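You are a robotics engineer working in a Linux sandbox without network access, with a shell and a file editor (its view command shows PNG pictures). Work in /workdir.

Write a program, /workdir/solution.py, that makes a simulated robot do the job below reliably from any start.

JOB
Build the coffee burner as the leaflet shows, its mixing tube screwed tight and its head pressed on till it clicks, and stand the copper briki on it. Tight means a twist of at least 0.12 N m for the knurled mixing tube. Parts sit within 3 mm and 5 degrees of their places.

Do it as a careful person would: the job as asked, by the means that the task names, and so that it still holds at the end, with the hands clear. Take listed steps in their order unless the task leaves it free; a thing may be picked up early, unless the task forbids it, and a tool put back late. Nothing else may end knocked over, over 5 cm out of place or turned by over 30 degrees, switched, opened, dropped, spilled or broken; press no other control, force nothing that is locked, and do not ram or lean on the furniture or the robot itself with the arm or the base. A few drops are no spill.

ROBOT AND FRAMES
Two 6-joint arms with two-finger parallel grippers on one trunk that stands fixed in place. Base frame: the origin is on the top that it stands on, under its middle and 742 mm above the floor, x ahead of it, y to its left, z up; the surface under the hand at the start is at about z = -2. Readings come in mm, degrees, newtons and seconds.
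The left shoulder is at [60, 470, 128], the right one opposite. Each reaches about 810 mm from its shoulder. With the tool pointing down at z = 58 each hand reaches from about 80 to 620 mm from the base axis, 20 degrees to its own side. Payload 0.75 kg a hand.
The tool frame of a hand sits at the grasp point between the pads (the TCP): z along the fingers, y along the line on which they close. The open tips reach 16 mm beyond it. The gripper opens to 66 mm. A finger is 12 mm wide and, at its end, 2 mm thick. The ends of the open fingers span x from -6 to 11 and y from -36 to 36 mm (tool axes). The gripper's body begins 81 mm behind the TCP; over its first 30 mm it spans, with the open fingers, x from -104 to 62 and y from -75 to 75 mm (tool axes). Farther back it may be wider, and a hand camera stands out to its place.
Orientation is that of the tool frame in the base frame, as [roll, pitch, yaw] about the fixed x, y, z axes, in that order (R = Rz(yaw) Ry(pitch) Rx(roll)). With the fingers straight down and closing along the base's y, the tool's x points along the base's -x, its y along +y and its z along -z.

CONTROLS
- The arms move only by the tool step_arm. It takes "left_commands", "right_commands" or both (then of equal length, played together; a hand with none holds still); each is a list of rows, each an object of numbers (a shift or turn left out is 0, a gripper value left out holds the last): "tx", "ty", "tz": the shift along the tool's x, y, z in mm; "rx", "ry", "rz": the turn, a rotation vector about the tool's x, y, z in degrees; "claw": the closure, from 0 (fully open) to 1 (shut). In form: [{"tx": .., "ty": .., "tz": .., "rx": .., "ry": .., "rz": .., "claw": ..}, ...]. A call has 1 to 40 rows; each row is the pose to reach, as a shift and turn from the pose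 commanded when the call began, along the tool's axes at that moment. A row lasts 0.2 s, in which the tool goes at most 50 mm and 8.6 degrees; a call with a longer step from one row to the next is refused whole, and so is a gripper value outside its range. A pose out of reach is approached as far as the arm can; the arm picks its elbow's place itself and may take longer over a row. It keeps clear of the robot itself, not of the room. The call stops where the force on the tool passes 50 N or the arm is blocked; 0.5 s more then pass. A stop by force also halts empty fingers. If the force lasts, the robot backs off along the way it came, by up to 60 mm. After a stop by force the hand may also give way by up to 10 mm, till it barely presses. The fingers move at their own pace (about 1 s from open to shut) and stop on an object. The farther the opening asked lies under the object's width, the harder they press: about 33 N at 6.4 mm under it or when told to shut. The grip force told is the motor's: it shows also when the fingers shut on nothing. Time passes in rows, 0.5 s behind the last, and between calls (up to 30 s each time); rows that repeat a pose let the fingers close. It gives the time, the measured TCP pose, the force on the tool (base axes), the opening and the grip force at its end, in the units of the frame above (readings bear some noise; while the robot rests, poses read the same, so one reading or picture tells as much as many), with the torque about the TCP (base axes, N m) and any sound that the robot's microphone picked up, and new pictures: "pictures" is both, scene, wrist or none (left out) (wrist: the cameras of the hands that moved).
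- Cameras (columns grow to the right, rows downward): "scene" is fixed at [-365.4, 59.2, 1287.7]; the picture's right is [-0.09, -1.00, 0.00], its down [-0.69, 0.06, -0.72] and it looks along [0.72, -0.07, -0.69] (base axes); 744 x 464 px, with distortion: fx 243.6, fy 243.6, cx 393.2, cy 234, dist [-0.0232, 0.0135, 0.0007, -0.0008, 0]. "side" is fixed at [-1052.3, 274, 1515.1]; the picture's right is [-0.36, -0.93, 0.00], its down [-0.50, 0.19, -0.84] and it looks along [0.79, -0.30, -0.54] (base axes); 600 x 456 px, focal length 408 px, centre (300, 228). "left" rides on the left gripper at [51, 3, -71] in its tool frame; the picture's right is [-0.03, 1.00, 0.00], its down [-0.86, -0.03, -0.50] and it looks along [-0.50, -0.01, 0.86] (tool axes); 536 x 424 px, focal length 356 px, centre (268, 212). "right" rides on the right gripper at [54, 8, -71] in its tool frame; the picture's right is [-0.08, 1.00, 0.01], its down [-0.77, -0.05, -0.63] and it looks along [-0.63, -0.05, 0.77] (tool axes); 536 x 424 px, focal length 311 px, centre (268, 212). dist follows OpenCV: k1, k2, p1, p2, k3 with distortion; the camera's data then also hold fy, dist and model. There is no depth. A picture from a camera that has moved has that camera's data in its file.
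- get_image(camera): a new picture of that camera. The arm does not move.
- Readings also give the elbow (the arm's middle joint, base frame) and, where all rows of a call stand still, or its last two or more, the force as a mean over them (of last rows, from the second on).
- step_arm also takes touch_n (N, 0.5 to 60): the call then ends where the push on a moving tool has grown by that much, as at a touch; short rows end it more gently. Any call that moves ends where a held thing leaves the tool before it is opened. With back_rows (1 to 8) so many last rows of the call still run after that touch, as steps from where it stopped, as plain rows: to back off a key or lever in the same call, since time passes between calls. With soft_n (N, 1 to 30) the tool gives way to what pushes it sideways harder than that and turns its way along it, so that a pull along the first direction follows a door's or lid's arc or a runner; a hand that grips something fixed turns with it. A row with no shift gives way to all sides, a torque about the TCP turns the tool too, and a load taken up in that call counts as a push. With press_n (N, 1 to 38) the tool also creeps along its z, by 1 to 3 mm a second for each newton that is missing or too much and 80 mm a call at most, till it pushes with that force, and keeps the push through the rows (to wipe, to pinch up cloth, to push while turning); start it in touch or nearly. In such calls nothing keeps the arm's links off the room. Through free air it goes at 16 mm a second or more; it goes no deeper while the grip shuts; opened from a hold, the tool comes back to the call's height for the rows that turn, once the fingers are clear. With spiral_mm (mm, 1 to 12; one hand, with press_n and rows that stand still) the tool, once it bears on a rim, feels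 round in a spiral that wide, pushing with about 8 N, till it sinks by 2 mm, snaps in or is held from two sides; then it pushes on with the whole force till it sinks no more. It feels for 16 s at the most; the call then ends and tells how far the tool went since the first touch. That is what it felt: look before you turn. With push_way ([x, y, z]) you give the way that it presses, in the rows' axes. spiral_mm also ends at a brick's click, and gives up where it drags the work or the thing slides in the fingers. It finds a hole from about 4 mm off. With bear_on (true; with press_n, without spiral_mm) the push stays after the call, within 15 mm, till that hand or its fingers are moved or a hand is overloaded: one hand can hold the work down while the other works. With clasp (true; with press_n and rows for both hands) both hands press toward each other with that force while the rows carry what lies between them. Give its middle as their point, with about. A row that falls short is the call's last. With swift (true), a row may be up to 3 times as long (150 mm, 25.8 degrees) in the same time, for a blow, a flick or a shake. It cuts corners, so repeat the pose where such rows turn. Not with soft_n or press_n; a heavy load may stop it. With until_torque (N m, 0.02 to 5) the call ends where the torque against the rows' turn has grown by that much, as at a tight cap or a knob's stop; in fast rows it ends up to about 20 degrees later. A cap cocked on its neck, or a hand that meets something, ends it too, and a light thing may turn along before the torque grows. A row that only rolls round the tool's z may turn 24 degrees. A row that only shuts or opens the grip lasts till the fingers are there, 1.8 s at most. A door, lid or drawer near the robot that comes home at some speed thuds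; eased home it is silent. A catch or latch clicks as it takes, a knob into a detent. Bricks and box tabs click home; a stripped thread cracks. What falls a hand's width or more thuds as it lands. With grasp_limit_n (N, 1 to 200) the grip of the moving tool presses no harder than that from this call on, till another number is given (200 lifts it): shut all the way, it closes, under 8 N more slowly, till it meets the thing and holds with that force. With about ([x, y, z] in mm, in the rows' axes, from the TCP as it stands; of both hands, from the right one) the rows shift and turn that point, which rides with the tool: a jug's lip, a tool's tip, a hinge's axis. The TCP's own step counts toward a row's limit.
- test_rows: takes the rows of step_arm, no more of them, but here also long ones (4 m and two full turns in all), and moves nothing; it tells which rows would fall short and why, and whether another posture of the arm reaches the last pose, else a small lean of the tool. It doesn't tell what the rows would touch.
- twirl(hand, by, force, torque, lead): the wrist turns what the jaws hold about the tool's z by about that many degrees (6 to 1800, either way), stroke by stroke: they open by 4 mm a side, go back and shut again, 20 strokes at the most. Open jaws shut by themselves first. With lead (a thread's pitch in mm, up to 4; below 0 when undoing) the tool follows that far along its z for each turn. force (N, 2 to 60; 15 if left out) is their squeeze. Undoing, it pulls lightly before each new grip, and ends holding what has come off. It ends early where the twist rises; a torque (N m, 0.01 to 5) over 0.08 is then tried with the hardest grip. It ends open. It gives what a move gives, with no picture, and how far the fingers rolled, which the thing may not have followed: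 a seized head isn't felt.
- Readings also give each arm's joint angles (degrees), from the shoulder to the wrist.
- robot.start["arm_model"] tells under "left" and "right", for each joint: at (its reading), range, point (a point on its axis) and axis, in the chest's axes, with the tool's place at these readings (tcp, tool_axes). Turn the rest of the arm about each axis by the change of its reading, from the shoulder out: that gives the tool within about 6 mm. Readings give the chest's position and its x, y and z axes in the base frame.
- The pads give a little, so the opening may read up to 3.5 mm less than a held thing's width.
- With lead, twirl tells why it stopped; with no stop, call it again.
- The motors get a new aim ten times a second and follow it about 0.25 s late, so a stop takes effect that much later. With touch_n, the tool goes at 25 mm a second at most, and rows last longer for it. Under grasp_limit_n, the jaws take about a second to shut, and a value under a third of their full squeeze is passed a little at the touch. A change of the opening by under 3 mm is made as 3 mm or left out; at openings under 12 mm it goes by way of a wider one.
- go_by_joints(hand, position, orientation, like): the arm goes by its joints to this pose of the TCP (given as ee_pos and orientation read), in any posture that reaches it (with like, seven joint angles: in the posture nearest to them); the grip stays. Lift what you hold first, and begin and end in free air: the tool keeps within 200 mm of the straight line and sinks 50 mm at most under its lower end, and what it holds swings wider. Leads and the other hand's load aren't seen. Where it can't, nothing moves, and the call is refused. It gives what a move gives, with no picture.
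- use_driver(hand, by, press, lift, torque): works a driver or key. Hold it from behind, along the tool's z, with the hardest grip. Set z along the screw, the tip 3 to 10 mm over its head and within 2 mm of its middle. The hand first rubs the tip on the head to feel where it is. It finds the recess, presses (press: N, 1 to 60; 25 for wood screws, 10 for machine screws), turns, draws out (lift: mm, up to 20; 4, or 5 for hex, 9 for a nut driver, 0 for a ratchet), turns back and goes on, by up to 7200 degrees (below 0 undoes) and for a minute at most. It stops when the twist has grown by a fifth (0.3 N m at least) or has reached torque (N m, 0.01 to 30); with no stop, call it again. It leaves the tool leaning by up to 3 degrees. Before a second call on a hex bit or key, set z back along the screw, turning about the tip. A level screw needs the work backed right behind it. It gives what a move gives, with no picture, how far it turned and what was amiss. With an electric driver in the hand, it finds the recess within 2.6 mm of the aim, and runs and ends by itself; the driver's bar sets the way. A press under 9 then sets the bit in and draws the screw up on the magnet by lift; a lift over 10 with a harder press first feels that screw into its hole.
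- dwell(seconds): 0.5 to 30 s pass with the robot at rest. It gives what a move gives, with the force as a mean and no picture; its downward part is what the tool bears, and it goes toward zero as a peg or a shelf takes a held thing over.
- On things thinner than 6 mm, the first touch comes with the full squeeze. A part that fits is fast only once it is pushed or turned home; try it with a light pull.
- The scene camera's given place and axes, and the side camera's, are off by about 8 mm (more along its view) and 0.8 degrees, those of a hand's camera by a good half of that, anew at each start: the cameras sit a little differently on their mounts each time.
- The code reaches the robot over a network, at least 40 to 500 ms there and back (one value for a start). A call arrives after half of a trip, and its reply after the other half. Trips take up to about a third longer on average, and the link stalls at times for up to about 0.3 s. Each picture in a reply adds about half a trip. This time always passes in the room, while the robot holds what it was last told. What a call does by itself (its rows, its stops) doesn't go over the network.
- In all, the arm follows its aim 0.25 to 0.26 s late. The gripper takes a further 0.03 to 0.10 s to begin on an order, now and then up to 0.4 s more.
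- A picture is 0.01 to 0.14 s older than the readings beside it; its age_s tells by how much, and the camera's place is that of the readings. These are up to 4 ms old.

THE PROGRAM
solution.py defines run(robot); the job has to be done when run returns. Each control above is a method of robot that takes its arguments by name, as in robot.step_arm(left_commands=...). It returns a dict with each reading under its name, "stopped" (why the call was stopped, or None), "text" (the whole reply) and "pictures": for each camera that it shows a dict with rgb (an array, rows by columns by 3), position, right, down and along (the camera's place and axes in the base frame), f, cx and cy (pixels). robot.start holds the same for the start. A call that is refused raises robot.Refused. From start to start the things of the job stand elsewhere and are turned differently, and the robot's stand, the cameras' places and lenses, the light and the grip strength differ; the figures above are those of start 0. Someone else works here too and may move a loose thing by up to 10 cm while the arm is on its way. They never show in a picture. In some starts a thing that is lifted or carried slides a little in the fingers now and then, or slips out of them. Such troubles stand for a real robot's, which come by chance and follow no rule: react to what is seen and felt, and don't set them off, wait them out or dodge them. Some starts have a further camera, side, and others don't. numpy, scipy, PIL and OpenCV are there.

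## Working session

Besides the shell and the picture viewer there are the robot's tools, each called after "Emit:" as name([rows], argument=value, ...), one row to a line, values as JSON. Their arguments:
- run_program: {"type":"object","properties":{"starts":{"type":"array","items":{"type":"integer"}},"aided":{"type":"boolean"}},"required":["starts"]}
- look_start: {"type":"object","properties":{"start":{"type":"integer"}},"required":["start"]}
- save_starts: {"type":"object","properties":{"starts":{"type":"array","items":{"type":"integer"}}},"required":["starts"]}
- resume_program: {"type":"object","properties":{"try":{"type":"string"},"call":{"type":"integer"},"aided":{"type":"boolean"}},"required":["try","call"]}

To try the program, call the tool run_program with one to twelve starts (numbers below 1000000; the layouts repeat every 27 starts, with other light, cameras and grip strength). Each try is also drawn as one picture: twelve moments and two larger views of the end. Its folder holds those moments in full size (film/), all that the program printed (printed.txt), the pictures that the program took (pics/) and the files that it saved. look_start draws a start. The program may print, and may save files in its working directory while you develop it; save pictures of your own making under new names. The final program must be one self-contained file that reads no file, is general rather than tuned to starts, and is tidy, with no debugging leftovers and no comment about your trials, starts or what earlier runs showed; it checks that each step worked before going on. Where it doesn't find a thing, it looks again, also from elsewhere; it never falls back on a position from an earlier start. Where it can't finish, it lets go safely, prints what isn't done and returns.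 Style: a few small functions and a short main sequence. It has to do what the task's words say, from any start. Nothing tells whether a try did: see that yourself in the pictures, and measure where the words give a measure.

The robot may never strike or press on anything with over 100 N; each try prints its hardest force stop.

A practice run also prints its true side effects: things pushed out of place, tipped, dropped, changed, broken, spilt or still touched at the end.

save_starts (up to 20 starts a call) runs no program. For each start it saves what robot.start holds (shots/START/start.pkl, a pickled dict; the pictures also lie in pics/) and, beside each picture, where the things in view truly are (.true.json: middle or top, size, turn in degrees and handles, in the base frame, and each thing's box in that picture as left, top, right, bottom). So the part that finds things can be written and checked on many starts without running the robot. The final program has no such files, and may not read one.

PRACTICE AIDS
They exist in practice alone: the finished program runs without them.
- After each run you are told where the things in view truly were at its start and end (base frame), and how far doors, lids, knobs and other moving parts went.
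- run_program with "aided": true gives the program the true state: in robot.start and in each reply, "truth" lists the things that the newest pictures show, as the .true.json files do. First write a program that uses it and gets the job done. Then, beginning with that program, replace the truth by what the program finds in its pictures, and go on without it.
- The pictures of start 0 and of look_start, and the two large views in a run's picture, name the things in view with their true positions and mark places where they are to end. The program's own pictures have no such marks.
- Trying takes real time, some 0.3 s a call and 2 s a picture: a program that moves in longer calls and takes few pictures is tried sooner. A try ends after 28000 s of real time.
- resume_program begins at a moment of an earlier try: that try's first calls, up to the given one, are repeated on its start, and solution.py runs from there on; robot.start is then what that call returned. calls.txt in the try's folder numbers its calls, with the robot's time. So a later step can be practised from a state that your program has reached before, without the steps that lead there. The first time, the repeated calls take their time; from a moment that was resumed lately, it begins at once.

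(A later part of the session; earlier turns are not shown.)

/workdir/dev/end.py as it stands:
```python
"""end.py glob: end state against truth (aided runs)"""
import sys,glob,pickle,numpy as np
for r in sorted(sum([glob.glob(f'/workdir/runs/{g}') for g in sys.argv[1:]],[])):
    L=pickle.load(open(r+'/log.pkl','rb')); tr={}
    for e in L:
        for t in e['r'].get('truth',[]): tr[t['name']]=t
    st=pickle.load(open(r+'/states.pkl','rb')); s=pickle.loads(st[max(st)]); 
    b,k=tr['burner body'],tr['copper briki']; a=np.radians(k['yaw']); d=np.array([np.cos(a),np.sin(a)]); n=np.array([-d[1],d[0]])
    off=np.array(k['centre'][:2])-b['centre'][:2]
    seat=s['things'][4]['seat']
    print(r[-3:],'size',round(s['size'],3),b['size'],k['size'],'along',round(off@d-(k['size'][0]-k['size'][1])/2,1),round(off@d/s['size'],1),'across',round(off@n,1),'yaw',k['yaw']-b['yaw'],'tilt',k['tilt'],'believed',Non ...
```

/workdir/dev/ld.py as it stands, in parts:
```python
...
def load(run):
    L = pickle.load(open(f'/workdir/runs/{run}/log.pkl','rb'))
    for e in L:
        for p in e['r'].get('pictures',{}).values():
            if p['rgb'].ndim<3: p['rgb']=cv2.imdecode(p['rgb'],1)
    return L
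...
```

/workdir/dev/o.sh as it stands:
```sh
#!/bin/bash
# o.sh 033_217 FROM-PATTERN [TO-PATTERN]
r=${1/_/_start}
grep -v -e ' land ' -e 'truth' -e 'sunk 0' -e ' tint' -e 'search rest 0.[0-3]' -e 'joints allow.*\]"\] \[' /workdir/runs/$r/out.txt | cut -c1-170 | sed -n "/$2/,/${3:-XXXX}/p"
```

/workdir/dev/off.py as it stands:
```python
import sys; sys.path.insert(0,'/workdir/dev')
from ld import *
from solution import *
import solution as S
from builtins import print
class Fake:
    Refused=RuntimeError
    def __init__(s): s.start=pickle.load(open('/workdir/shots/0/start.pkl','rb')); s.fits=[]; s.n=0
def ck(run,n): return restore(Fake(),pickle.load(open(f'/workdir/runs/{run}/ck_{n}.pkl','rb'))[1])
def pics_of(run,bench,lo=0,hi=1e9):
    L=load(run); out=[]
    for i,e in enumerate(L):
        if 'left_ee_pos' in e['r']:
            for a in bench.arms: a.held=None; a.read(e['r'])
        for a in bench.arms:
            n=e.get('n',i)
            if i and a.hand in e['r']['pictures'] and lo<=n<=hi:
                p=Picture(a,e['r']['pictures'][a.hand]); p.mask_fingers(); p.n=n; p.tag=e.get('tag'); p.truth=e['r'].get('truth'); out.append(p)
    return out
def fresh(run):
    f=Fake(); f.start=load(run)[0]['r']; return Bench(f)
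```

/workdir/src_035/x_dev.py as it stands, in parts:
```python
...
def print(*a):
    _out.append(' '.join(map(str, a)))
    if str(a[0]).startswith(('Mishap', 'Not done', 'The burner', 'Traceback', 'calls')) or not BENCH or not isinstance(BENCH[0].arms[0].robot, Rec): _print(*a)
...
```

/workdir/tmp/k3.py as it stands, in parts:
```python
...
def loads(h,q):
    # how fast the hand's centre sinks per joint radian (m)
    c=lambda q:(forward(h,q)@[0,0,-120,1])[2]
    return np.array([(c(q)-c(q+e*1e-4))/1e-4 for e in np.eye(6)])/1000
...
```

Emit:
run_program(starts=[240,241], aided=true)

```text
start 240: the program ran to its end; ended at 1256 s after 719 calls; force stops 0; side effects: none; picture: runs/037_start240/film.png
truly, at the start (base frame, mm): burner body middle [146.0, 38.0, 45.0], turned -99.0 degrees; flame cap middle [275.0, 301.0, -4.0], turned -141.0 degrees; pot rest middle [147.0, -331.0, 28.0], turned 84.0 degrees; pot rest middle [112.0, -328.0, 28.0], turned 84.0 degrees; pot rest middle [77.0, -324.0, 28.0], turned 84.0 degrees; pot rest middle [42.0, -321.0, 28.0], turned 84.0 degrees; copper briki middle [121.0, -118.0, 33.0], turned 26.0 degrees; knurled mixing tube middle [241.0, 116.0, 1.0], turned -108.0 degrees; burner head middle [13.0, -130.0, -3.0], turned 163.0 degrees; ouzo glass middle [470.0, -527.0, 41.0], turned -21.0 degrees; cappuccino cup middle [619.0, 507.0, 24.0], turned -98.0 degrees; pot rest rack middle [96.0, -312.0, 0.0], turned 84.0 degrees; leaflet middle [356.0, -60.0, 128.0], turned -101.0 degrees
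truly, at the end (base frame, mm): burner body middle [145.0, 39.0, 45.0], turned -100.0 degrees; flame cap middle [145.0, 39.0, 127.0], turned 77.0 degrees; pot rest middle [140.0, 6.0, 113.0], turned -100.0 degrees; pot rest middle [179.0, 35.0, 113.0], turned -10.0 degrees; pot rest middle [113.0, 46.0, 113.0], turned 170.0 degrees; pot rest middle [151.0, 72.0, 113.0], turned 81.0 degrees; copper briki middle [138.0, 1.0, 189.0], turned -100.0 degrees; knurled mixing tube middle [145.0, 39.0, 100.0], turned 132.0 degrees; burner head middle [145.0, 39.0, 119.0], turned -114.0 degrees; ouzo glass middle [470.0, -527.0, 41.0], turned -21.0 degrees; pot rest rack middle [95.0, -315.0, 0.0], turned 85.0 degrees
The burner is built and the briki is on it.
calls 719 cpu 84

start 241: the program ran to its end; ended at 1149 s after 669 calls; force stops 0; side effects: none; picture: runs/037_start241/film.png
truly, at the start (base frame, mm): burner body middle [187.0, 122.0, 55.0], turned -179.0 degrees; flame cap middle [318.0, -108.0, 4.0], turned -170.0 degrees; pot rest middle [133.0, -236.0, 37.0], turned -167.0 degrees; pot rest middle [141.0, -272.0, 37.0], turned -167.0 degrees; pot rest middle [150.0, -307.0, 37.0], turned -167.0 degrees; pot rest middle [158.0, -343.0, 37.0], turned -167.0 degrees; copper briki middle [103.0, -112.0, 42.0], turned -2.0 degrees; knurled mixing tube middle [119.0, 358.0, 8.0], turned -162.0 degrees; burner head middle [318.0, 315.0, 5.0], turned -82.0 degrees; leaflet middle [515.0, 32.0, 127.0], turned -97.0 degrees; pot rest rack middle [131.0, -293.0, 8.0], turned -167.0 degrees; ouzo glass middle [436.0, -563.0, 50.0], turned -54.0 degrees
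truly, at the end (base frame, mm): burner body middle [188.0, 121.0, 55.0], turned -180.0 degrees; flame cap middle [188.0, 121.0, 141.0], turned 177.0 degrees; pot rest middle [153.0, 122.0, 126.0], turned -180.0 degrees; pot rest middle [189.0, 86.0, 126.0], turned -90.0 degrees; pot rest middle [223.0, 120.0, 126.0], turned 0.0 degrees; pot rest middle [188.0, 156.0, 126.0], turned 90.0 degrees; copper briki middle [148.0, 119.0, 205.0], turned -180.0 degrees; knurled mixing tube middle [188.0, 121.0, 112.0], turned 1.0 degrees; burner head middle [188.0, 121.0, 132.0], turned -127.0 degrees; ouzo glass middle [436.0, -563.0, 50.0], turned -54.0 degrees; pot rest rack middle [130.0, -293.0, 8.0], turned -167.0 degrees
Mishap: the left arm fell short (out of reach)
The burner is built and the briki is on it.
calls 669 cpu 112
```

```bash
cd /workdir; grep -n -B8 -A8 Mishap runs/037_start241/out.txt | cut -c1-220; python dev/end.py '037*'
```

```text
11-      tint 68.7
12-   search head 0.87 [314.72 313.52  -4.61] [0. 0. 1.]
13-      tint 59.2
14-   search rack 0.74 [ 125.77 -293.53   -4.61] [0. 0. 1.]
15-      tint 22.3
16-   search tube 0.75 [134.88 366.48   6.73] [-1.  0.  0.]
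17-   truth {'burner body': ([187.0, 122.0, 55.0], -179.0, 0), 'flame cap': ([318.0, -108.0, 4.0], -170.0, 0), 'pot rest': ([158.0, -343.0, 37.0], -167.0, 0), 'copper briki': ([103.0, -112.0, 42.0], -2.0, 0), 'knurled mi
18-== #99 tube cost 16.1 left lean 90 w 41.2 to [318.48   7.65   6.73]
19:Mishap: the left arm fell short (out of reach)
20-   !! #101 ["left hand out of reach, approached as far as the arm can: row 11 (row 11: the arm would meet the robot's body; short by 5.0 mm and 1.0 degrees)", "left joints allow a turn about the tool's z of: [0.0, -30
21-== #103 tube cost 19.1 left lean 90 w 41.2 to [318.48   7.65   6.73]
22-   #107 look tube 0.82 [ 1.32 -1.42  0.3 ] [ 0.21 -0.47 -0.18] 1
23-   neck 0.82 0.66
24-   #113 down [-0.73 -0.21  0.02 -0.01  0.49  0.12]
25-   #114 grip 40.3 -0.9
26-   #118 in hand tube 0.77 [-0.28  0.57  0.44] [0.05 0.01 0.05]
27-   #123 over [-0.22  0.37  3.83] [-0.22  0.42  0.08]
240 size 0.982 [122.0, 122.0, 110.0] [136.0, 57.0, 86.0] along -0.9 39.3 across -0.3 yaw 0.0 tilt 0 believed [ -0.3   0.5 155.1] {'foot_top_z': [146.0, 232.0]}
241 size 1.031 [127.0, 127.0, 115.0] [142.0, 59.0, 90.0] along -1.5 38.8 across 2.0 yaw 0.0 tilt 0 believed [ -1.2   0.4 164.1] {'foot_top_z': [160.0, 250.0]}
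```

```bash
cd /workdir; cat dev/end.py; python dev/end.py '03[5-7]*' | cut -c1-150
```

```text
"""end.py glob: end state against truth (aided runs)"""
import sys,glob,pickle,numpy as np
for r in sorted(sum([glob.glob(f'/workdir/runs/{g}') for g in sys.argv[1:]],[])):
    L=pickle.load(open(r+'/log.pkl','rb')); tr={}
    for e in L:
        for t in e['r'].get('truth',[]): tr[t['name']]=t
    st=pickle.load(open(r+'/states.pkl','rb')); s=pickle.loads(st[max(st)]); 
    b,k=tr['burner body'],tr['copper briki']; a=np.radians(k['yaw']); d=np.array([np.cos(a),np.sin(a)]); n=np.array([-d[1],d[0]])
    off=np.array(k['centre'][:2])-b['centre'][:2]
    seat=s['things'][4]['seat']
    print(r[-3:],'size',round(s['size'],3),b['size'],k['size'],'along',round(off@d-(k['size'][0]-k['size'][1])/2,1),round(off@d/s['size'],1),'across',round(off@n,1),'yaw',k['yaw']-b['yaw'],'tilt',k['tilt'],'believed',None if seat is None else seat[:3,3].round(1),{x:k[x] for x in k if x not in('name','centre','yaw','tilt','size','box')})
224 size 1.036 [128.0, 128.0, 115.0] [143.0, 60.0, 90.0] along 1.8 41.8 across -0.3 yaw 0.0 tilt 0 believed [  1.   -0.5 165. ] {'foot_top_z': [155.0,
225 size 1.003 [124.0, 124.0, 112.0] [138.0, 58.0, 87.0] along 0.7 40.6 across -0.2 yaw -1.0 tilt 0 believed [  0.3  -0.5 158.2] {'foot_top_z': [152.0
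226 size 0.954 [117.0, 117.0, 106.0] [131.0, 55.0, 83.0] along 0.2 40.0 across 0.0 yaw 0.0 tilt 0 believed [  0.8   0.8 150.3] {'foot_top_z': [143.0, 
227 size 0.941 [116.0, 116.0, 105.0] [130.0, 54.0, 82.0] along -1.3 39.0 across -0.1 yaw 1.0 tilt 0 believed [ -0.8   0.3 149.7] {'foot_top_z': [146.0Traceback (most recent call last):
  File "/workdir/dev/end.py", line 4, in <module>
    L=pickle.load(open(r+'/log.pkl','rb')); tr={}
                  ~~~~^^^^^^^^^^^^^^^^^^^
FileNotFoundError: [Errno 2] No such file or directory: '/workdir/runs/036_start228/log.pkl'
```

```bash
cd /workdir; python dev/end.py '036*23[1235789]' '037*' | cut -c1-140; dev/o.sh 037_241 600 | cut -c1-200 | tail -40
```

```text
231 size 0.977 [121.0, 121.0, 109.0] [135.0, 57.0, 85.0] along -0.1 39.8 across 0.7 yaw 1.0 tilt 0 believed [ -0.2   0.8 155.1] {'foot_top_z
232 size 1.083 [134.0, 134.0, 121.0] [149.0, 63.0, 94.0] along -0.5 39.3 across 1.9 yaw 0.0 tilt 2 believed [ -1.    0.5 172.4] {'foot_top_z
233 size 1.021 [126.0, 126.0, 114.0] [141.0, 59.0, 89.0] along 0.2 40.4 across 0.0 yaw 1.0 tilt 0 believed [ -0.2   0.5 161.8] {'foot_top_z'
235 size 1.006 [124.0, 124.0, 112.0] [139.0, 58.0, 87.0] along -0.7 39.6 across 0.4 yaw 0.0 tilt 0 believed [-5.0e-01 -1.0e-01  1.6e+02] {'f
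237 size 0.978 [121.0, 121.0, 109.0] [135.0, 56.0, 85.0] along -0.0 40.4 across 0.5 yaw 0.0 tilt 0 believed [ -0.   -1.4 155.2] {'foot_top_z
238 size 1.065 [132.0, 132.0, 119.0] [147.0, 62.0, 93.0] along 0.2 40.1 across -0.4 yaw 0.0 tilt 1 believed [ -0.9  -0.3 169.8] {'foot_top_z
239 size 1.03 [127.0, 127.0, 115.0] [142.0, 60.0, 90.0] along 1.2 40.9 across -2.0 yaw 1.0 tilt 0 believed [  0.6  -0.7 164.1] {'foot_top_z'
240 size 0.982 [122.0, 122.0, 110.0] [136.0, 57.0, 86.0] along -0.9 39.3 across -0.3 yaw 0.0 tilt 0 believed [ -0.3   0.5 155.1] {'foot_top_
241 size 1.031 [127.0, 127.0, 115.0] [142.0, 59.0, 90.0] along -1.5 38.8 across 2.0 yaw 0.0 tilt 0 believed [ -1.2   0.4 164.1] {'foot_top_z
```

```bash
cd /workdir; ls runs/037_start241; cat dev/o.sh; python - <<'E'
import pickle,glob,numpy as np
for r in sorted(glob.glob('runs/03[5-7]*')):
    try: L=pickle.load(open(r+'/log.pkl','rb'))
    except: continue
    tr={}
    for e in L:
        d={}
        for t in e['r'].get('truth',[]): d.setdefault(t['name'],[]).append(t)
        for k,v in d.items():
            if k!='pot rest' or len(v)==4: tr[k]=v
    b=np.array(tr['burner body'][0]['centre'])
    print(r[-3:],[(round(np.hypot(*(np.array(t['centre'])-b)[:2]),1),t['centre'][2]-b[2],t['tilt']) for t in tr['pot rest']], [(round(np.hypot(*(np.array(tr[k][0]['centre'])-b)[:2]),1),tr[k][0]['centre'][2]-b[2],tr[k][0]['tilt']) for k in ('knurled mixing tube','burner head','flame cap')], tr['copper briki'][0]['tilt'])
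E
```

```text
calls.txt
film
film.png
fits.pkl
log.pkl
out.txt
pics
printed.txt
solution.py
states.pkl
#!/bin/bash
# o.sh 033_217 FROM-PATTERN [TO-PATTERN]
r=${1/_/_start}
grep -v -e ' land ' -e 'truth' -e 'sunk 0' -e ' tint' -e 'search rest 0.[0-3]' -e 'joints allow.*\]"\] \[' /workdir/runs/$r/out.txt | cut -c1-170 | sed -n "/$2/,/${3:-XXXX}/p"
224 [(np.float64(35.1), np.float64(71.0), 4), (np.float64(35.4), np.float64(71.0), 3), (np.float64(35.4), np.float64(71.0), 3), (np.float64(35.2), np.float64(71.0), 3)] [(np.float64(0.0), np.float64(58.0), 0), (np.float64(0.0), np.float64(78.0), 0), (np.float64(0.0), np.float64(86.0), 0)] 0
225 [(np.float64(34.4), np.float64(70.0), 3), (np.float64(33.6), np.float64(70.0), 4), (np.float64(34.0), np.float64(70.0), 3), (np.float64(34.4), np.float64(70.0), 3)] [(np.float64(0.0), np.float64(56.0), 0), (np.float64(0.0), np.float64(76.0), 0), (np.float64(1.4), np.float64(84.0), 0)] 0
226 [(np.float64(31.8), np.float64(66.0), 2), (np.float64(32.5), np.float64(66.0), 3), (np.float64(32.5), np.float64(66.0), 3), (np.float64(32.5), np.float64(66.0), 3)] [(np.float64(0.0), np.float64(53.0), 0), (np.float64(0.0), np.float64(72.0), 0), (np.float64(0.0), np.float64(79.0), 0)] 0
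227 [(np.float64(31.8), np.float64(65.0), 4), (np.float64(31.8), np.float64(65.0), 4), (np.float64(32.2), np.float64(65.0), 3), (np.float64(31.3), np.float64(65.0), 4)] [(np.float64(0.0), np.float64(52.0), 0), (np.float64(0.0), np.float64(71.0), 0), (np.float64(0.0), np.float64(79.0), 0)] 0
231 [(np.float64(33.2), np.float64(68.0), 3), (np.float64(33.2), np.float64(68.0), 3), (np.float64(33.9), np.float64(68.0), 2), (np.float64(33.2), np.float64(68.0), 4)] [(np.float64(0.0), np.float64(55.0), 0), (np.float64(0.0), np.float64(74.0), 0), (np.float64(0.0), np.float64(82.0), 0)] 0
232 [(np.float64(38.9), np.float64(75.0), 0), (np.float64(38.0), np.float64(75.0), 1), (np.float64(37.1), np.float64(75.0), 3), (np.float64(38.9), np.float64(75.0), 3)] [(np.float64(0.0), np.float64(60.0), 0), (np.float64(0.0), np.float64(81.0), 0), (np.float64(0.0), np.float64(90.0), 0)] 2
233 [(np.float64(34.9), np.float64(70.0), 3), (np.float64(34.9), np.float64(70.0), 4), (np.float64(34.9), np.float64(70.0), 4), (np.float64(35.0), np.float64(70.0), 4)] [(np.float64(0.0), np.float64(57.0), 0), (np.float64(0.0), np.float64(77.0), 0), (np.float64(0.0), np.float64(85.0), 0)] 0
235 [(np.float64(33.5), np.float64(70.0), 3), (np.float64(34.5), np.float64(70.0), 3), (np.float64(34.8), np.float64(70.0), 3), (np.float64(34.2), np.float64(70.0), 4)] [(np.float64(0.0), np.float64(56.0), 0), (np.float64(0.0), np.float64(76.0), 0), (np.float64(1.0), np.float64(84.0), 0)] 0
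236 [(np.float64(35.8), np.float64(70.0), 3), (np.float64(36.2), np.float64(70.0), 0), (np.float64(35.3), np.float64(70.0), 0), (np.float64(11.0), np.float64(38.0), 90)] [(np.float64(0.0), np.float64(56.0), 0), (np.float64(1.0), np.float64(77.0), 5), (np.float64(2.0), np.float64(85.0), 5)] 0
237 [(np.float64(33.2), np.float64(67.0), 4), (np.float64(33.4), np.float64(67.0), 3), (np.float64(33.2), np.float64(67.0), 3), (np.float64(33.4), np.float64(67.0), 3)] [(np.float64(0.0), np.float64(54.0), 0), (np.float64(0.0), np.float64(73.0), 0), (np.float64(0.0), np.float64(81.0), 0)] 0
238 [(np.float64(37.7), np.float64(75.0), 0), (np.float64(36.9), np.float64(74.0), 3), (np.float64(37.2), np.float64(75.0), 3), (np.float64(36.4), np.float64(74.0), 3)] [(np.float64(0.0), np.float64(60.0), 0), (np.float64(0.0), np.float64(81.0), 0), (np.float64(0.0), np.float64(90.0), 0)] 1
239 [(np.float64(34.9), np.float64(71.0), 3), (np.float64(34.9), np.float64(71.0), 4), (np.float64(35.9), np.float64(71.0), 4), (np.float64(35.9), np.float64(71.0), 3)] [(np.float64(0.0), np.float64(58.0), 0), (np.float64(0.0), np.float64(78.0), 0), (np.float64(1.0), np.float64(86.0), 0)] 0
240 [(np.float64(33.4), np.float64(68.0), 3), (np.float64(34.2), np.float64(68.0), 4), (np.float64(32.8), np.float64(68.0), 4), (np.float64(33.5), np.float64(68.0), 3)] [(np.float64(0.0), np.float64(55.0), 0), (np.float64(0.0), np.float64(74.0), 2), (np.float64(0.0), np.float64(82.0), 2)] 0
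241 [(np.float64(35.0), np.float64(71.0), 4), (np.float64(35.0), np.float64(71.0), 3), (np.float64(35.0), np.float64(71.0), 4), (np.float64(35.0), np.float64(71.0), 3)] [(np.float64(0.0), np.float64(57.0), 0), (np.float64(0.0), np.float64(77.0), 0), (np.float64(0.0), np.float64(86.0), 0)] 0
```

```bash
cd /workdir; python - <<'E'
import pickle,glob,numpy as np
for r in ['runs/037_start240','runs/036_start236']:
    L=pickle.load(open(r+'/log.pkl','rb')); last=None; o=[]
    for e in L:
        if e['r'].get('heard'): o.append((e['n'],e['r']['heard']))
        for t in e['r'].get('truth',[]):
            if t['name']=='burner head' and t['centre'][2]>100:
                k=(t['centre'][2],t['tilt'])
                if k!=last and t['centre'][2]<140: o.append((e['n'],*k))
                last=k
    print(r[-3:],o)
E
dev/o.sh 037_240 "press" "rest cost" | head -40
```

```text
240 [(389, 127.0, 0), (390, 128.0, 1), (394, 128.0, 0), (399, 127.0, 1), (400, 129.0, 0), (402, 127.0, 1), (403, 126.0, 1), (406, 127.0, 0), (426, 125.0, 1), (429, 123.0, 1), (430, 'snap'), (430, 119.0, 1), (431, 119.0, 0), (450, 119.0, 1), (543, 119.0, 0), (556, 119.0, 2)]
236 [(511, 137.0, 0), (513, 134.0, 1), (514, 133.0, 1), (516, 134.0, 1), (529, 131.0, 1), (531, 'snap'), (531, 128.0, 1), (532, 127.0, 1), (533, 127.0, 0), (555, 127.0, 1), (556, 127.0, 0), (718, 127.0, 1), (720, 127.0, 0), (727, 127.0, 1), (735, 127.0, 2), (736, 127.0, 1), (813, 127.0, 2), (823, 127.0, 3), (834, 127.0, 2), (840, 128.0, 2), (843, 127.0, 2), (886, 127.0, 3), (900, 128.0, 6), (901, 128.0, 5)]
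== #409 press left 31
   #415 look body 0.87 [-0.02 -0.45  0.09] [-0.07  0.08 -0.2 ] 1
   #425 down [-0.17  0.07 -0.34 -0.3   0.31  0.06]
      press 12 [-0.8, 1.5, 8.2] [  3.26   1.24 140.09]
      press 20 [0.6, -1.8, 17.6] [  3.29   1.3  139.45]
      press 27 [-0.3, 3.2, 21.4] [  3.37   1.2  137.6 ]
   #430 heard: snap
      press 33 [0.7, -4.3, 30.8] [  3.2    1.26 133.62]
      press 38 [0.4, 1.6, 16.2] [  3.05   1.15 133.77]
== #433 cap cost 1.1 left lean 12 w 42.8 to [146.41  37.45 118.25]
   #436 look cap 0.98 [ 1.16  1.29 -2.19] [0.01 0.02 0.  ] 1
   #440 down [ 0.55 -0.11 -0.27 -0.   -0.15  0.01]
   #441 grip 41.4 -1.4
   #445 in hand cap 0.92 [-0.66  0.08 -0.55] [-0.09 -0.01  0.14]
   #445 look body 0.88 [-0.09  0.18 -0.15] [ 0.05  0.06 -0.01] 1
   #448 over [ 0.2  -0.41 10.43] [0.24 0.11 0.01]
   #456 look body 0.87 [-0.28  0.18  0.14] [0.05 0.14 0.05] 1
   #456 look cap 0.95 [-0.02 -0.59 -0.52] [ 0.24 -0.06 -0.  ] 1
   seat cap [-0.08  0.59 -0.52 -0.25  0.02  0.  ]
== #456 rest cost 5.4 right lean 41 w 41.7 to [138.04 -10.85  77.24]
```

Emit:
run_program(starts=[242,243,244,245,246,247,248,249], aided=true)

```text
start 242: the program ran to its end; ended at 873 s after 500 calls; force stops 0; side effects: none; picture: runs/038_start242/film.png
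truly, at the start (base frame, mm): burner body middle [260.0, 89.0, 58.0], turned 48.0 degrees; flame cap middle [59.0, 319.0, 4.0], turned 123.0 degrees; pot rest middle [223.0, -72.0, 39.0], turned -94.0 degrees; pot rest middle [262.0, -74.0, 39.0], turned -94.0 degrees; pot rest middle [300.0, -77.0, 39.0], turned -94.0 degrees; pot rest middle [339.0, -79.0, 39.0], turned -94.0 degrees; copper briki middle [230.0, -277.0, 44.0], turned -52.0 degrees; knurled mixing tube middle [283.0, 257.0, 9.0], turned 152.0 degrees; burner head middle [186.0, 263.0, 6.0], turned -148.0 degrees; pot rest rack middle [280.0, -91.0, 9.0], turned -94.0 degrees; leaflet middle [529.0, 139.0, 123.0], turned -93.0 degrees
truly, at the end (base frame, mm): burner body middle [260.0, 89.0, 58.0], turned 48.0 degrees; flame cap middle [59.0, 319.0, 4.0], turned 123.0 degrees; pot rest middle [223.0, -72.0, 39.0], turned -94.0 degrees; pot rest middle [262.0, -74.0, 39.0], turned -94.0 degrees; pot rest middle [300.0, -77.0, 39.0], turned -94.0 degrees; pot rest middle [339.0, -79.0, 39.0], turned -94.0 degrees; copper briki middle [230.0, -277.0, 44.0], turned -52.0 degrees; knurled mixing tube middle [283.0, 257.0, 9.0], turned 152.0 degrees; burner head middle [186.0, 263.0, 6.0], turned -148.0 degrees; ouzo glass middle [531.0, -516.0, 54.0], turned -40.0 degrees; cappuccino cup middle [553.0, 561.0, 33.0], turned -90.0 degrees
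Mishap: the head is not found
Mishap: the head is not found
Mishap: the head is not found
Mishap: the head is not found
Mishap: the head is not found
Mishap: the head is not found
Mishap: the head is not found
Mishap: the head is not found
Mishap: the head is not found
Mishap: the head is not found
Mishap: the head is not found
Mishap: the head is not found
Not done: find the parts, screw the tube on tight, press the head on, lay the cap on, fit pot rest 1, fit pot rest 2, fit pot rest 3, fit pot rest 4, find the knob, stand the briki on
calls 500 cpu 73

start 243: the program ran to its end; ended at 2280 s after 1350 calls; force stops 0; side effects: none; picture: runs/038_start243/film.png
truly, at the start (base frame, mm): burner body middle [170.0, -102.0, 54.0], turned 7.0 degrees; flame cap middle [162.0, 67.0, 4.0], turned 47.0 degrees; pot rest middle [236.0, -480.0, 37.0], turned -16.0 degrees; pot rest middle [246.0, -445.0, 37.0], turned -16.0 degrees; pot rest middle [256.0, -410.0, 37.0], turned -16.0 degrees; pot rest middle [266.0, -375.0, 37.0], turned -16.0 degrees; copper briki middle [219.0, -239.0, 41.0], turned 60.0 degrees; knurled mixing tube middle [29.0, 266.0, 9.0], turned -158.0 degrees; burner head middle [66.0, 114.0, 5.0], turned 100.0 degrees; cappuccino cup middle [392.0, 437.0, 30.0], turned -64.0 degrees; pot rest rack middle [265.0, -431.0, 8.0], turned -16.0 degrees; wine jug middle [318.0, 773.0, 53.0], turned -26.0 degrees; leaflet middle [476.0, -108.0, 131.0], turned -64.0 degrees
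truly, at the end (base frame, mm): burner body middle [166.0, -100.0, 54.0], turned 1.0 degrees; flame cap middle [166.0, -100.0, 138.0], turned 49.0 degrees; pot rest middle [131.0, -100.0, 124.0], turned -179.0 degrees; pot rest middle [200.0, -99.0, 124.0], turned 1.0 degrees; pot rest middle [165.0, -66.0, 124.0], turned 91.0 degrees; pot rest middle [166.0, -135.0, 124.0], turned -89.0 degrees; copper briki middle [207.0, -99.0, 201.0], turned 1.0 degrees; knurled mixing tube middle [166.0, -100.0, 110.0], turned -138.0 degrees; burner head middle [166.0, -100.0, 130.0], turned 89.0 degrees; pot rest rack middle [264.0, -432.0, 8.0], turned -16.0 degrees; cappuccino cup middle [392.0, 437.0, 30.0], turned -64.0 degrees; wine jug middle [318.0, 773.0, 53.0], turned -26.0 degrees
Mishap: the briki does not come to stand centrally
Mishap: the briki does not come to stand centrally
Mishap: the briki does not come to stand centrally
Mishap: the briki does not come to stand centrally
Mishap: the briki does not sit right
Mishap: the briki does not sit right
The burner is built and the briki is on it.
calls 1350 cpu 109

start 244: the program ran to its end; ended at 1217 s after 719 calls; force stops 0; side effects: none; picture: runs/038_start244/film.png
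truly, at the start (base frame, mm): burner body middle [143.0, -5.0, 50.0], turned 97.0 degrees; flame cap middle [316.0, 202.0, 2.0], turned -67.0 degrees; pot rest middle [79.0, -108.0, 33.0], turned -107.0 degrees; pot rest middle [112.0, -118.0, 33.0], turned -107.0 degrees; pot rest middle [145.0, -127.0, 33.0], turned -107.0 degrees; pot rest middle [178.0, -137.0, 33.0], turned -107.0 degrees; copper briki middle [198.0, -298.0, 38.0], turned -31.0 degrees; knurled mixing tube middle [228.0, 125.0, 7.0], turned 69.0 degrees; burner head middle [2.0, 144.0, 3.0], turned 170.0 degrees; cappuccino cup middle [473.0, 552.0, 29.0], turned -58.0 degrees; ouzo glass middle [609.0, -427.0, 52.0], turned -19.0 degrees; leaflet middle [470.0, -77.0, 124.0], turned -77.0 degrees
truly, at the end (base frame, mm): burner body middle [222.0, -60.0, 50.0], turned 94.0 degrees; flame cap middle [222.0, -60.0, 130.0], turned -2.0 degrees; pot rest middle [221.0, -27.0, 116.0], turned 94.0 degrees; pot rest middle [255.0, -57.0, 116.0], turned 4.0 degrees; pot rest middle [189.0, -62.0, 116.0], turned -175.0 degrees; pot rest middle [225.0, -93.0, 116.0], turned -86.0 degrees; copper briki middle [220.0, -21.0, 190.0], turned 95.0 degrees; knurled mixing tube middle [222.0, -60.0, 103.0], turned -111.0 degrees; burner head middle [222.0, -60.0, 122.0], turned -51.0 degrees; cappuccino cup middle [473.0, 552.0, 29.0], turned -58.0 degrees
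Mishap: the views of the body do not agree
The burner is built and the briki is on it.
calls 719 cpu 100

start 245: the program ran to its end; ended at 1205 s after 629 calls; force stops 0; side effects: none; picture: runs/038_start245/film.png
truly, at the start (base frame, mm): burner body middle [158.0, 45.0, 52.0], turned -148.0 degrees; flame cap middle [303.0, 230.0, -1.0], turned -137.0 degrees; pot rest middle [120.0, -109.0, 34.0], turned -84.0 degrees; pot rest middle [158.0, -105.0, 34.0], turned -84.0 degrees; pot rest middle [197.0, -101.0, 34.0], turned -84.0 degrees; pot rest middle [235.0, -97.0, 34.0], turned -84.0 degrees; copper briki middle [333.0, -223.0, 39.0], turned -53.0 degrees; knurled mixing tube middle [311.0, 136.0, 4.0], turned 157.0 degrees; burner head middle [170.0, 237.0, 0.0], turned 54.0 degrees; leaflet middle [481.0, 150.0, 128.0], turned -93.0 degrees; pot rest rack middle [179.0, -118.0, 4.0], turned -84.0 degrees; ouzo glass middle [605.0, -409.0, 49.0], turned -67.0 degrees
truly, at the end (base frame, mm): burner body middle [158.0, 46.0, 52.0], turned -149.0 degrees; flame cap middle [158.0, 47.0, 142.0], turned -166.0 degrees; pot rest middle [190.0, 65.0, 126.0], turned 31.0 degrees; pot rest middle [177.0, 15.0, 126.0], turned -59.0 degrees; pot rest middle [127.0, 27.0, 126.0], turned -149.0 degrees; pot rest middle [140.0, 78.0, 126.0], turned 121.0 degrees; copper briki middle [121.0, 25.0, 209.0], turned -149.0 degrees; knurled mixing tube middle [158.0, 46.0, 112.0], turned 174.0 degrees; burner head middle [158.0, 46.0, 133.0], turned 131.0 degrees; cappuccino cup middle [438.0, 653.0, 27.0], turned -118.0 degrees
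The burner is built and the briki is on it.
calls 629 cpu 81

start 246: the program ran to its end; ended at 1012 s after 618 calls; force stops 0; side effects: none; picture: runs/038_start246/film.png
truly, at the start (base frame, mm): burner body middle [181.0, -9.0, 50.0], turned 176.0 degrees; flame cap middle [122.0, 243.0, -2.0], turned -31.0 degrees; pot rest middle [99.0, -127.0, 32.0], turned -107.0 degrees; pot rest middle [135.0, -137.0, 32.0], turned -107.0 degrees; pot rest middle [170.0, -148.0, 32.0], turned -107.0 degrees; pot rest middle [206.0, -158.0, 32.0], turned -107.0 degrees; copper briki middle [137.0, -310.0, 37.0], turned 6.0 degrees; knurled mixing tube middle [222.0, 143.0, 3.0], turned -74.0 degrees; burner head middle [255.0, 348.0, 0.0], turned 148.0 degrees; leaflet middle [462.0, -177.0, 120.0], turned -101.0 degrees; pot rest rack middle [148.0, -157.0, 3.0], turned -107.0 degrees; ouzo glass middle [354.0, -575.0, 47.0], turned -68.0 degrees
truly, at the end (base frame, mm): burner body middle [224.0, -72.0, 50.0], turned 175.0 degrees; flame cap middle [224.0, -72.0, 136.0], turned -170.0 degrees; pot rest middle [228.0, -37.0, 121.0], turned 85.0 degrees; pot rest middle [222.0, -107.0, 122.0], turned -95.0 degrees; pot rest middle [189.0, -68.0, 121.0], turned 175.0 degrees; copper briki middle [183.0, -69.0, 201.0], turned 176.0 degrees; knurled mixing tube middle [224.0, -72.0, 108.0], turned -55.0 degrees; burner head middle [224.0, -72.0, 128.0], turned -111.0 degrees; ouzo glass middle [354.0, -575.0, 47.0], turned -68.0 degrees
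The burner is built and the briki is on it.
calls 618 cpu 79

start 247: the program ran to its end; ended at 1314 s after 683 calls; force stops 0; side effects: none; picture: runs/038_start247/film.png
truly, at the start (base frame, mm): burner body middle [225.0, 34.0, 53.0], turned -62.0 degrees; flame cap middle [191.0, 222.0, 2.0], turned -83.0 degrees; pot rest middle [36.0, -132.0, 36.0], turned -115.0 degrees; pot rest middle [70.0, -148.0, 36.0], turned -115.0 degrees; pot rest middle [103.0, -163.0, 36.0], turned -115.0 degrees; pot rest middle [137.0, -179.0, 36.0], turned -115.0 degrees; copper briki middle [217.0, -337.0, 40.0], turned 40.0 degrees; knurled mixing tube middle [112.0, 174.0, 7.0], turned 125.0 degrees; burner head middle [97.0, 327.0, 3.0], turned -79.0 degrees; leaflet middle [502.0, 7.0, 123.0], turned -83.0 degrees; ouzo glass middle [601.0, -441.0, 52.0], turned -9.0 degrees; pot rest rack middle [80.0, -169.0, 6.0], turned -115.0 degrees
truly, at the end (base frame, mm): burner body middle [226.0, 34.0, 53.0], turned -63.0 degrees; flame cap middle [226.0, 34.0, 139.0], turned 7.0 degrees; pot rest middle [258.0, 50.0, 125.0], turned 27.0 degrees; pot rest middle [243.0, 3.0, 125.0], turned -63.0 degrees; pot rest middle [195.0, 18.0, 125.0], turned -153.0 degrees; pot rest middle [210.0, 65.0, 125.0], turned 117.0 degrees; copper briki middle [246.0, -4.0, 204.0], turned -63.0 degrees; knurled mixing tube middle [226.0, 34.0, 111.0], turned -71.0 degrees; burner head middle [226.0, 34.0, 131.0], turned 39.0 degrees; cappuccino cup middle [550.0, 557.0, 32.0], turned -115.0 degrees
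The burner is built and the briki is on it.
calls 683 cpu 97

start 248: the program ran to its end; ended at 1083 s after 610 calls; force stops 0; side effects: none; picture: runs/038_start248/film.png
truly, at the start (base frame, mm): burner body middle [184.0, -15.0, 46.0], turned -154.0 degrees; flame cap middle [24.0, 93.0, -1.0], turned 76.0 degrees; pot rest middle [237.0, -303.0, 30.0], turned -164.0 degrees; pot rest middle [246.0, -336.0, 30.0], turned -164.0 degrees; pot rest middle [256.0, -368.0, 30.0], turned -164.0 degrees; pot rest middle [266.0, -401.0, 30.0], turned -164.0 degrees; copper briki middle [61.0, -247.0, 35.0], turned -4.0 degrees; knurled mixing tube middle [55.0, 177.0, 4.0], turned 19.0 degrees; burner head middle [258.0, 122.0, 1.0], turned 69.0 degrees; pot rest rack middle [238.0, -356.0, 3.0], turned -164.0 degrees; ouzo glass middle [376.0, -619.0, 46.0], turned -131.0 degrees; cappuccino cup middle [602.0, 369.0, 30.0], turned -125.0 degrees; wine jug middle [650.0, 676.0, 49.0], turned -50.0 degrees
truly, at the end (base frame, mm): burner body middle [184.0, -16.0, 46.0], turned -154.0 degrees; flame cap middle [183.0, -16.0, 125.0], turned 68.0 degrees; pot rest middle [170.0, 14.0, 112.0], turned 116.0 degrees; pot rest middle [155.0, -30.0, 112.0], turned -154.0 degrees; pot rest middle [213.0, -1.0, 112.0], turned 26.0 degrees; pot rest middle [198.0, -45.0, 112.0], turned -64.0 degrees; copper briki middle [150.0, -33.0, 184.0], turned -152.0 degrees; knurled mixing tube middle [184.0, -16.0, 99.0], turned -67.0 degrees; burner head middle [184.0, -16.0, 117.0], turned 51.0 degrees; pot rest rack middle [236.0, -357.0, 3.0], turned -163.0 degrees; ouzo glass middle [376.0, -619.0, 46.0], turned -131.0 degrees
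The burner is built and the briki is on it.
calls 610 cpu 72

start 249: the program ran to its end; ended at 996 s after 606 calls; force stops 0; side effects: none; picture: runs/038_start249/film.png
truly, at the start (base frame, mm): burner body middle [145.0, 99.0, 49.0], turned 36.0 degrees; flame cap middle [179.0, 398.0, 2.0], turned -157.0 degrees; pot rest middle [53.0, -284.0, 33.0], turned -39.0 degrees; pot rest middle [74.0, -258.0, 33.0], turned -39.0 degrees; pot rest middle [96.0, -232.0, 33.0], turned -39.0 degrees; pot rest middle [117.0, -207.0, 33.0], turned -39.0 degrees; copper briki middle [223.0, -104.0, 37.0], turned 21.0 degrees; knurled mixing tube middle [-4.0, -82.0, 7.0], turned -26.0 degrees; burner head middle [200.0, 260.0, 4.0], turned 83.0 degrees; leaflet middle [454.0, -8.0, 136.0], turned -94.0 degrees; pot rest rack middle [95.0, -254.0, 6.0], turned -39.0 degrees
truly, at the end (base frame, mm): burner body middle [141.0, 102.0, 49.0], turned 32.0 degrees; flame cap middle [141.0, 103.0, 126.0], turned 55.0 degrees; pot rest middle [124.0, 129.0, 113.0], turned 122.0 degrees; pot rest middle [114.0, 86.0, 113.0], turned -148.0 degrees; pot rest middle [168.0, 120.0, 113.0], turned 32.0 degrees; pot rest middle [159.0, 76.0, 113.0], turned -58.0 degrees; copper briki middle [110.0, 81.0, 185.0], turned -147.0 degrees; burner head middle [141.0, 102.0, 119.0], turned 70.0 degrees; pot rest rack middle [95.0, -257.0, 6.0], turned -40.0 degrees; ouzo glass middle [562.0, -489.0, 48.0], turned -32.0 degrees
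The burner is built and the briki is on it.
calls 606 cpu 78
```

View /workdir/runs/038_start242/film.png

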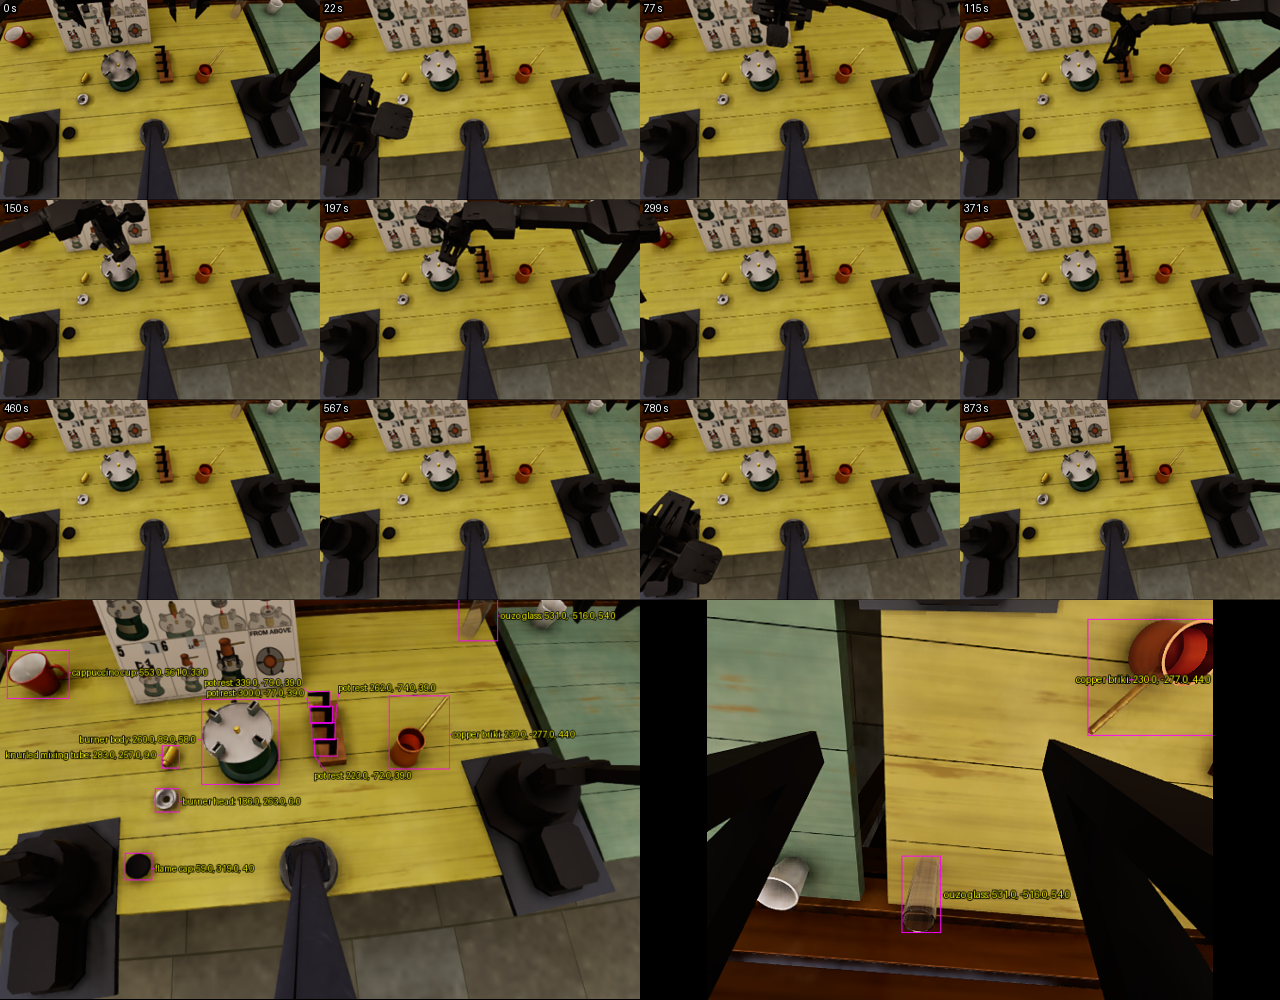

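```bash
cd /workdir; cat dev/why.py; python - <<'E'
import pickle,glob,numpy as np
for r in sorted(glob.glob('runs/03[3-8]*')):
    try: L=pickle.load(open(r+'/log.pkl','rb'))
    except: continue
    st=pickle.load(open(r+'/states.pkl','rb')); s=pickle.loads(st[max(st)]); P=s['things'][-1]['pose']
    t=[t for e in L for t in e['r'].get('truth',[]) if t['name']=='leaflet']
    if t and P is not None: print(r[-3:],(P@[102,0,0,1])[:2].round(),round(np.degrees(np.arctan2(P[1,0],P[0,0]))),t[0]['centre'],t[0]['yaw']+90,t[0]['size'])
E
```

```text
import sys; sys.path.insert(0,'/workdir/dev')
from off import *
def at(run,n): return restore(Fake(),pickle.loads(pickle.load(open(f'/workdir/runs/{run}/states.pkl','rb'))[n]))
def why(b,thing,top=8):
    out=[]
    for arm in b.arms:
        for g in grasps(b,thing):
            for turn in turns(24 if thing.kind in ROUND else 1):
                T=thing.pose@turn@g.pose
                if T[2,2]<-0.5 and abs(T[2,1])<0.3:
                    qs=[inverse(arm.hand,T),inverse(arm.hand,up(50)@T)]
                    st=max(map(strain,qs))
                    if st<np.inf:
                        bl=hand_balls(g.gap); gg=MAST.gaps(apply(T,bl[:,:3]))-bl[:,3:]; i,j=np.unravel_index(gg.argmin(),gg.shape)
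                        out.append((round(min(b.clearance(arm,q,g.gap,[thing]) for q in qs),1),arm.hand,round(g.width),round(np.degrees(np.arccos(-T[2,2]))),round(T[2,1],2),round(st,1),round(gg.min(),1),bl[i].round().tolist(),j))
    for o in sorted(out)[::-1][:top]: print(*o)
if __name__=='__main__':
    b=at(sys.argv[1],int(sys.argv[2])); print([np.degrees(a.offset).round(1) for a in b.arms],b.body.pose[:3,3]); why(b,getattr(b,sys.argv[3]),14)
217 [476. -72.] 11 [470.0, -77.0, 124.0] 13.0 [406.0, 186.0, 256.0]
218 [486. 131.] -3 [481.0, 150.0, 128.0] -3.0 [429.0, 197.0, 271.0]
219 [ 480. -156.] -11 [462.0, -177.0, 120.0] -11.0 [406.0, 186.0, 256.0]
220 [513.  18.] 6 [502.0, 7.0, 123.0] 7.0 [403.0, 185.0, 254.0]
221 [465.  -3.] -9 [457.0, 5.0, 124.0] -8.0 [412.0, 189.0, 260.0]
222 [457. -10.] -6 [454.0, -7.0, 136.0] -4.0 [442.0, 203.0, 279.0]
223 [493.  17.] -9 [489.0, 31.0, 134.0] -8.0 [429.0, 197.0, 271.0]
224 [496. -36.] 11 [493.0, -46.0, 130.0] 10.0 [440.0, 202.0, 278.0]
225 [517. -78.] -6 [513.0, -70.0, 132.0] -5.0 [440.0, 202.0, 278.0]
226 [505.   6.] 6 [500.0, 8.0, 130.0] 5.0 [438.0, 201.0, 277.0]
227 [488.  68.] -11 [479.0, 76.0, 130.0] -10.0 [419.0, 192.0, 265.0]
231 [ 456. -184.] -11 [442.0, -189.0, 128.0] -10.0 [417.0, 191.0, 263.0]
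232 [525.  54.] -6 [515.0, 57.0, 123.0] -4.0 [414.0, 190.0, 262.0]
233 [470.  56.] 0 [465.0, 52.0, 131.0] 0.0 [444.0, 204.0, 281.0]
235 [397.  91.] 9 [395.0, 94.0, 133.0] 8.0 [449.0, 206.0, 283.0]
236 [450.   0.] 0 [437.0, -12.0, 127.0] 1.0 [418.0, 192.0, 264.0]
237 [496. 128.] 11 [497.0, 132.0, 134.0] 12.0 [436.0, 200.0, 276.0]
238 [457.  89.] -9 [443.0, 69.0, 130.0] -10.0 [417.0, 191.0, 263.0]
239 [505.  91.] 9 [483.0, 99.0, 113.0] 11.0 [388.0, 178.0, 245.0]
240 [360. -72.] -11 [356.0, -60.0, 128.0] -11.0 [436.0, 200.0, 275.0]
241 [521.  37.] -9 [515.0, 32.0, 127.0] -7.0 [411.0, 189.0, 260.0]
242 [-38. 132.] 0 [529.0, 139.0, 123.0] -3.0 [398.0, 183.0, 252.0]
243 [480. -92.] 26 [476.0, -108.0, 131.0] 26.0 [422.0, 194.0, 267.0]
244 [472. -68.] 11 [470.0, -77.0, 124.0] 13.0 [406.0, 186.0, 256.0]
245 [486. 135.] -3 [481.0, 150.0, 128.0] -3.0 [429.0, 197.0, 271.0]
246 [ 480. -160.] -11 [462.0, -177.0, 120.0] -11.0 [406.0, 186.0, 256.0]
247 [513.  22.] 6 [502.0, 7.0, 123.0] 7.0 [403.0, 185.0, 254.0]
248 [469.  17.] -9 [457.0, 5.0, 124.0] -8.0 [412.0, 189.0, 260.0]
249 [457.  -6.] -6 [454.0, -8.0, 136.0] -4.0 [442.0, 203.0, 279.0]
```

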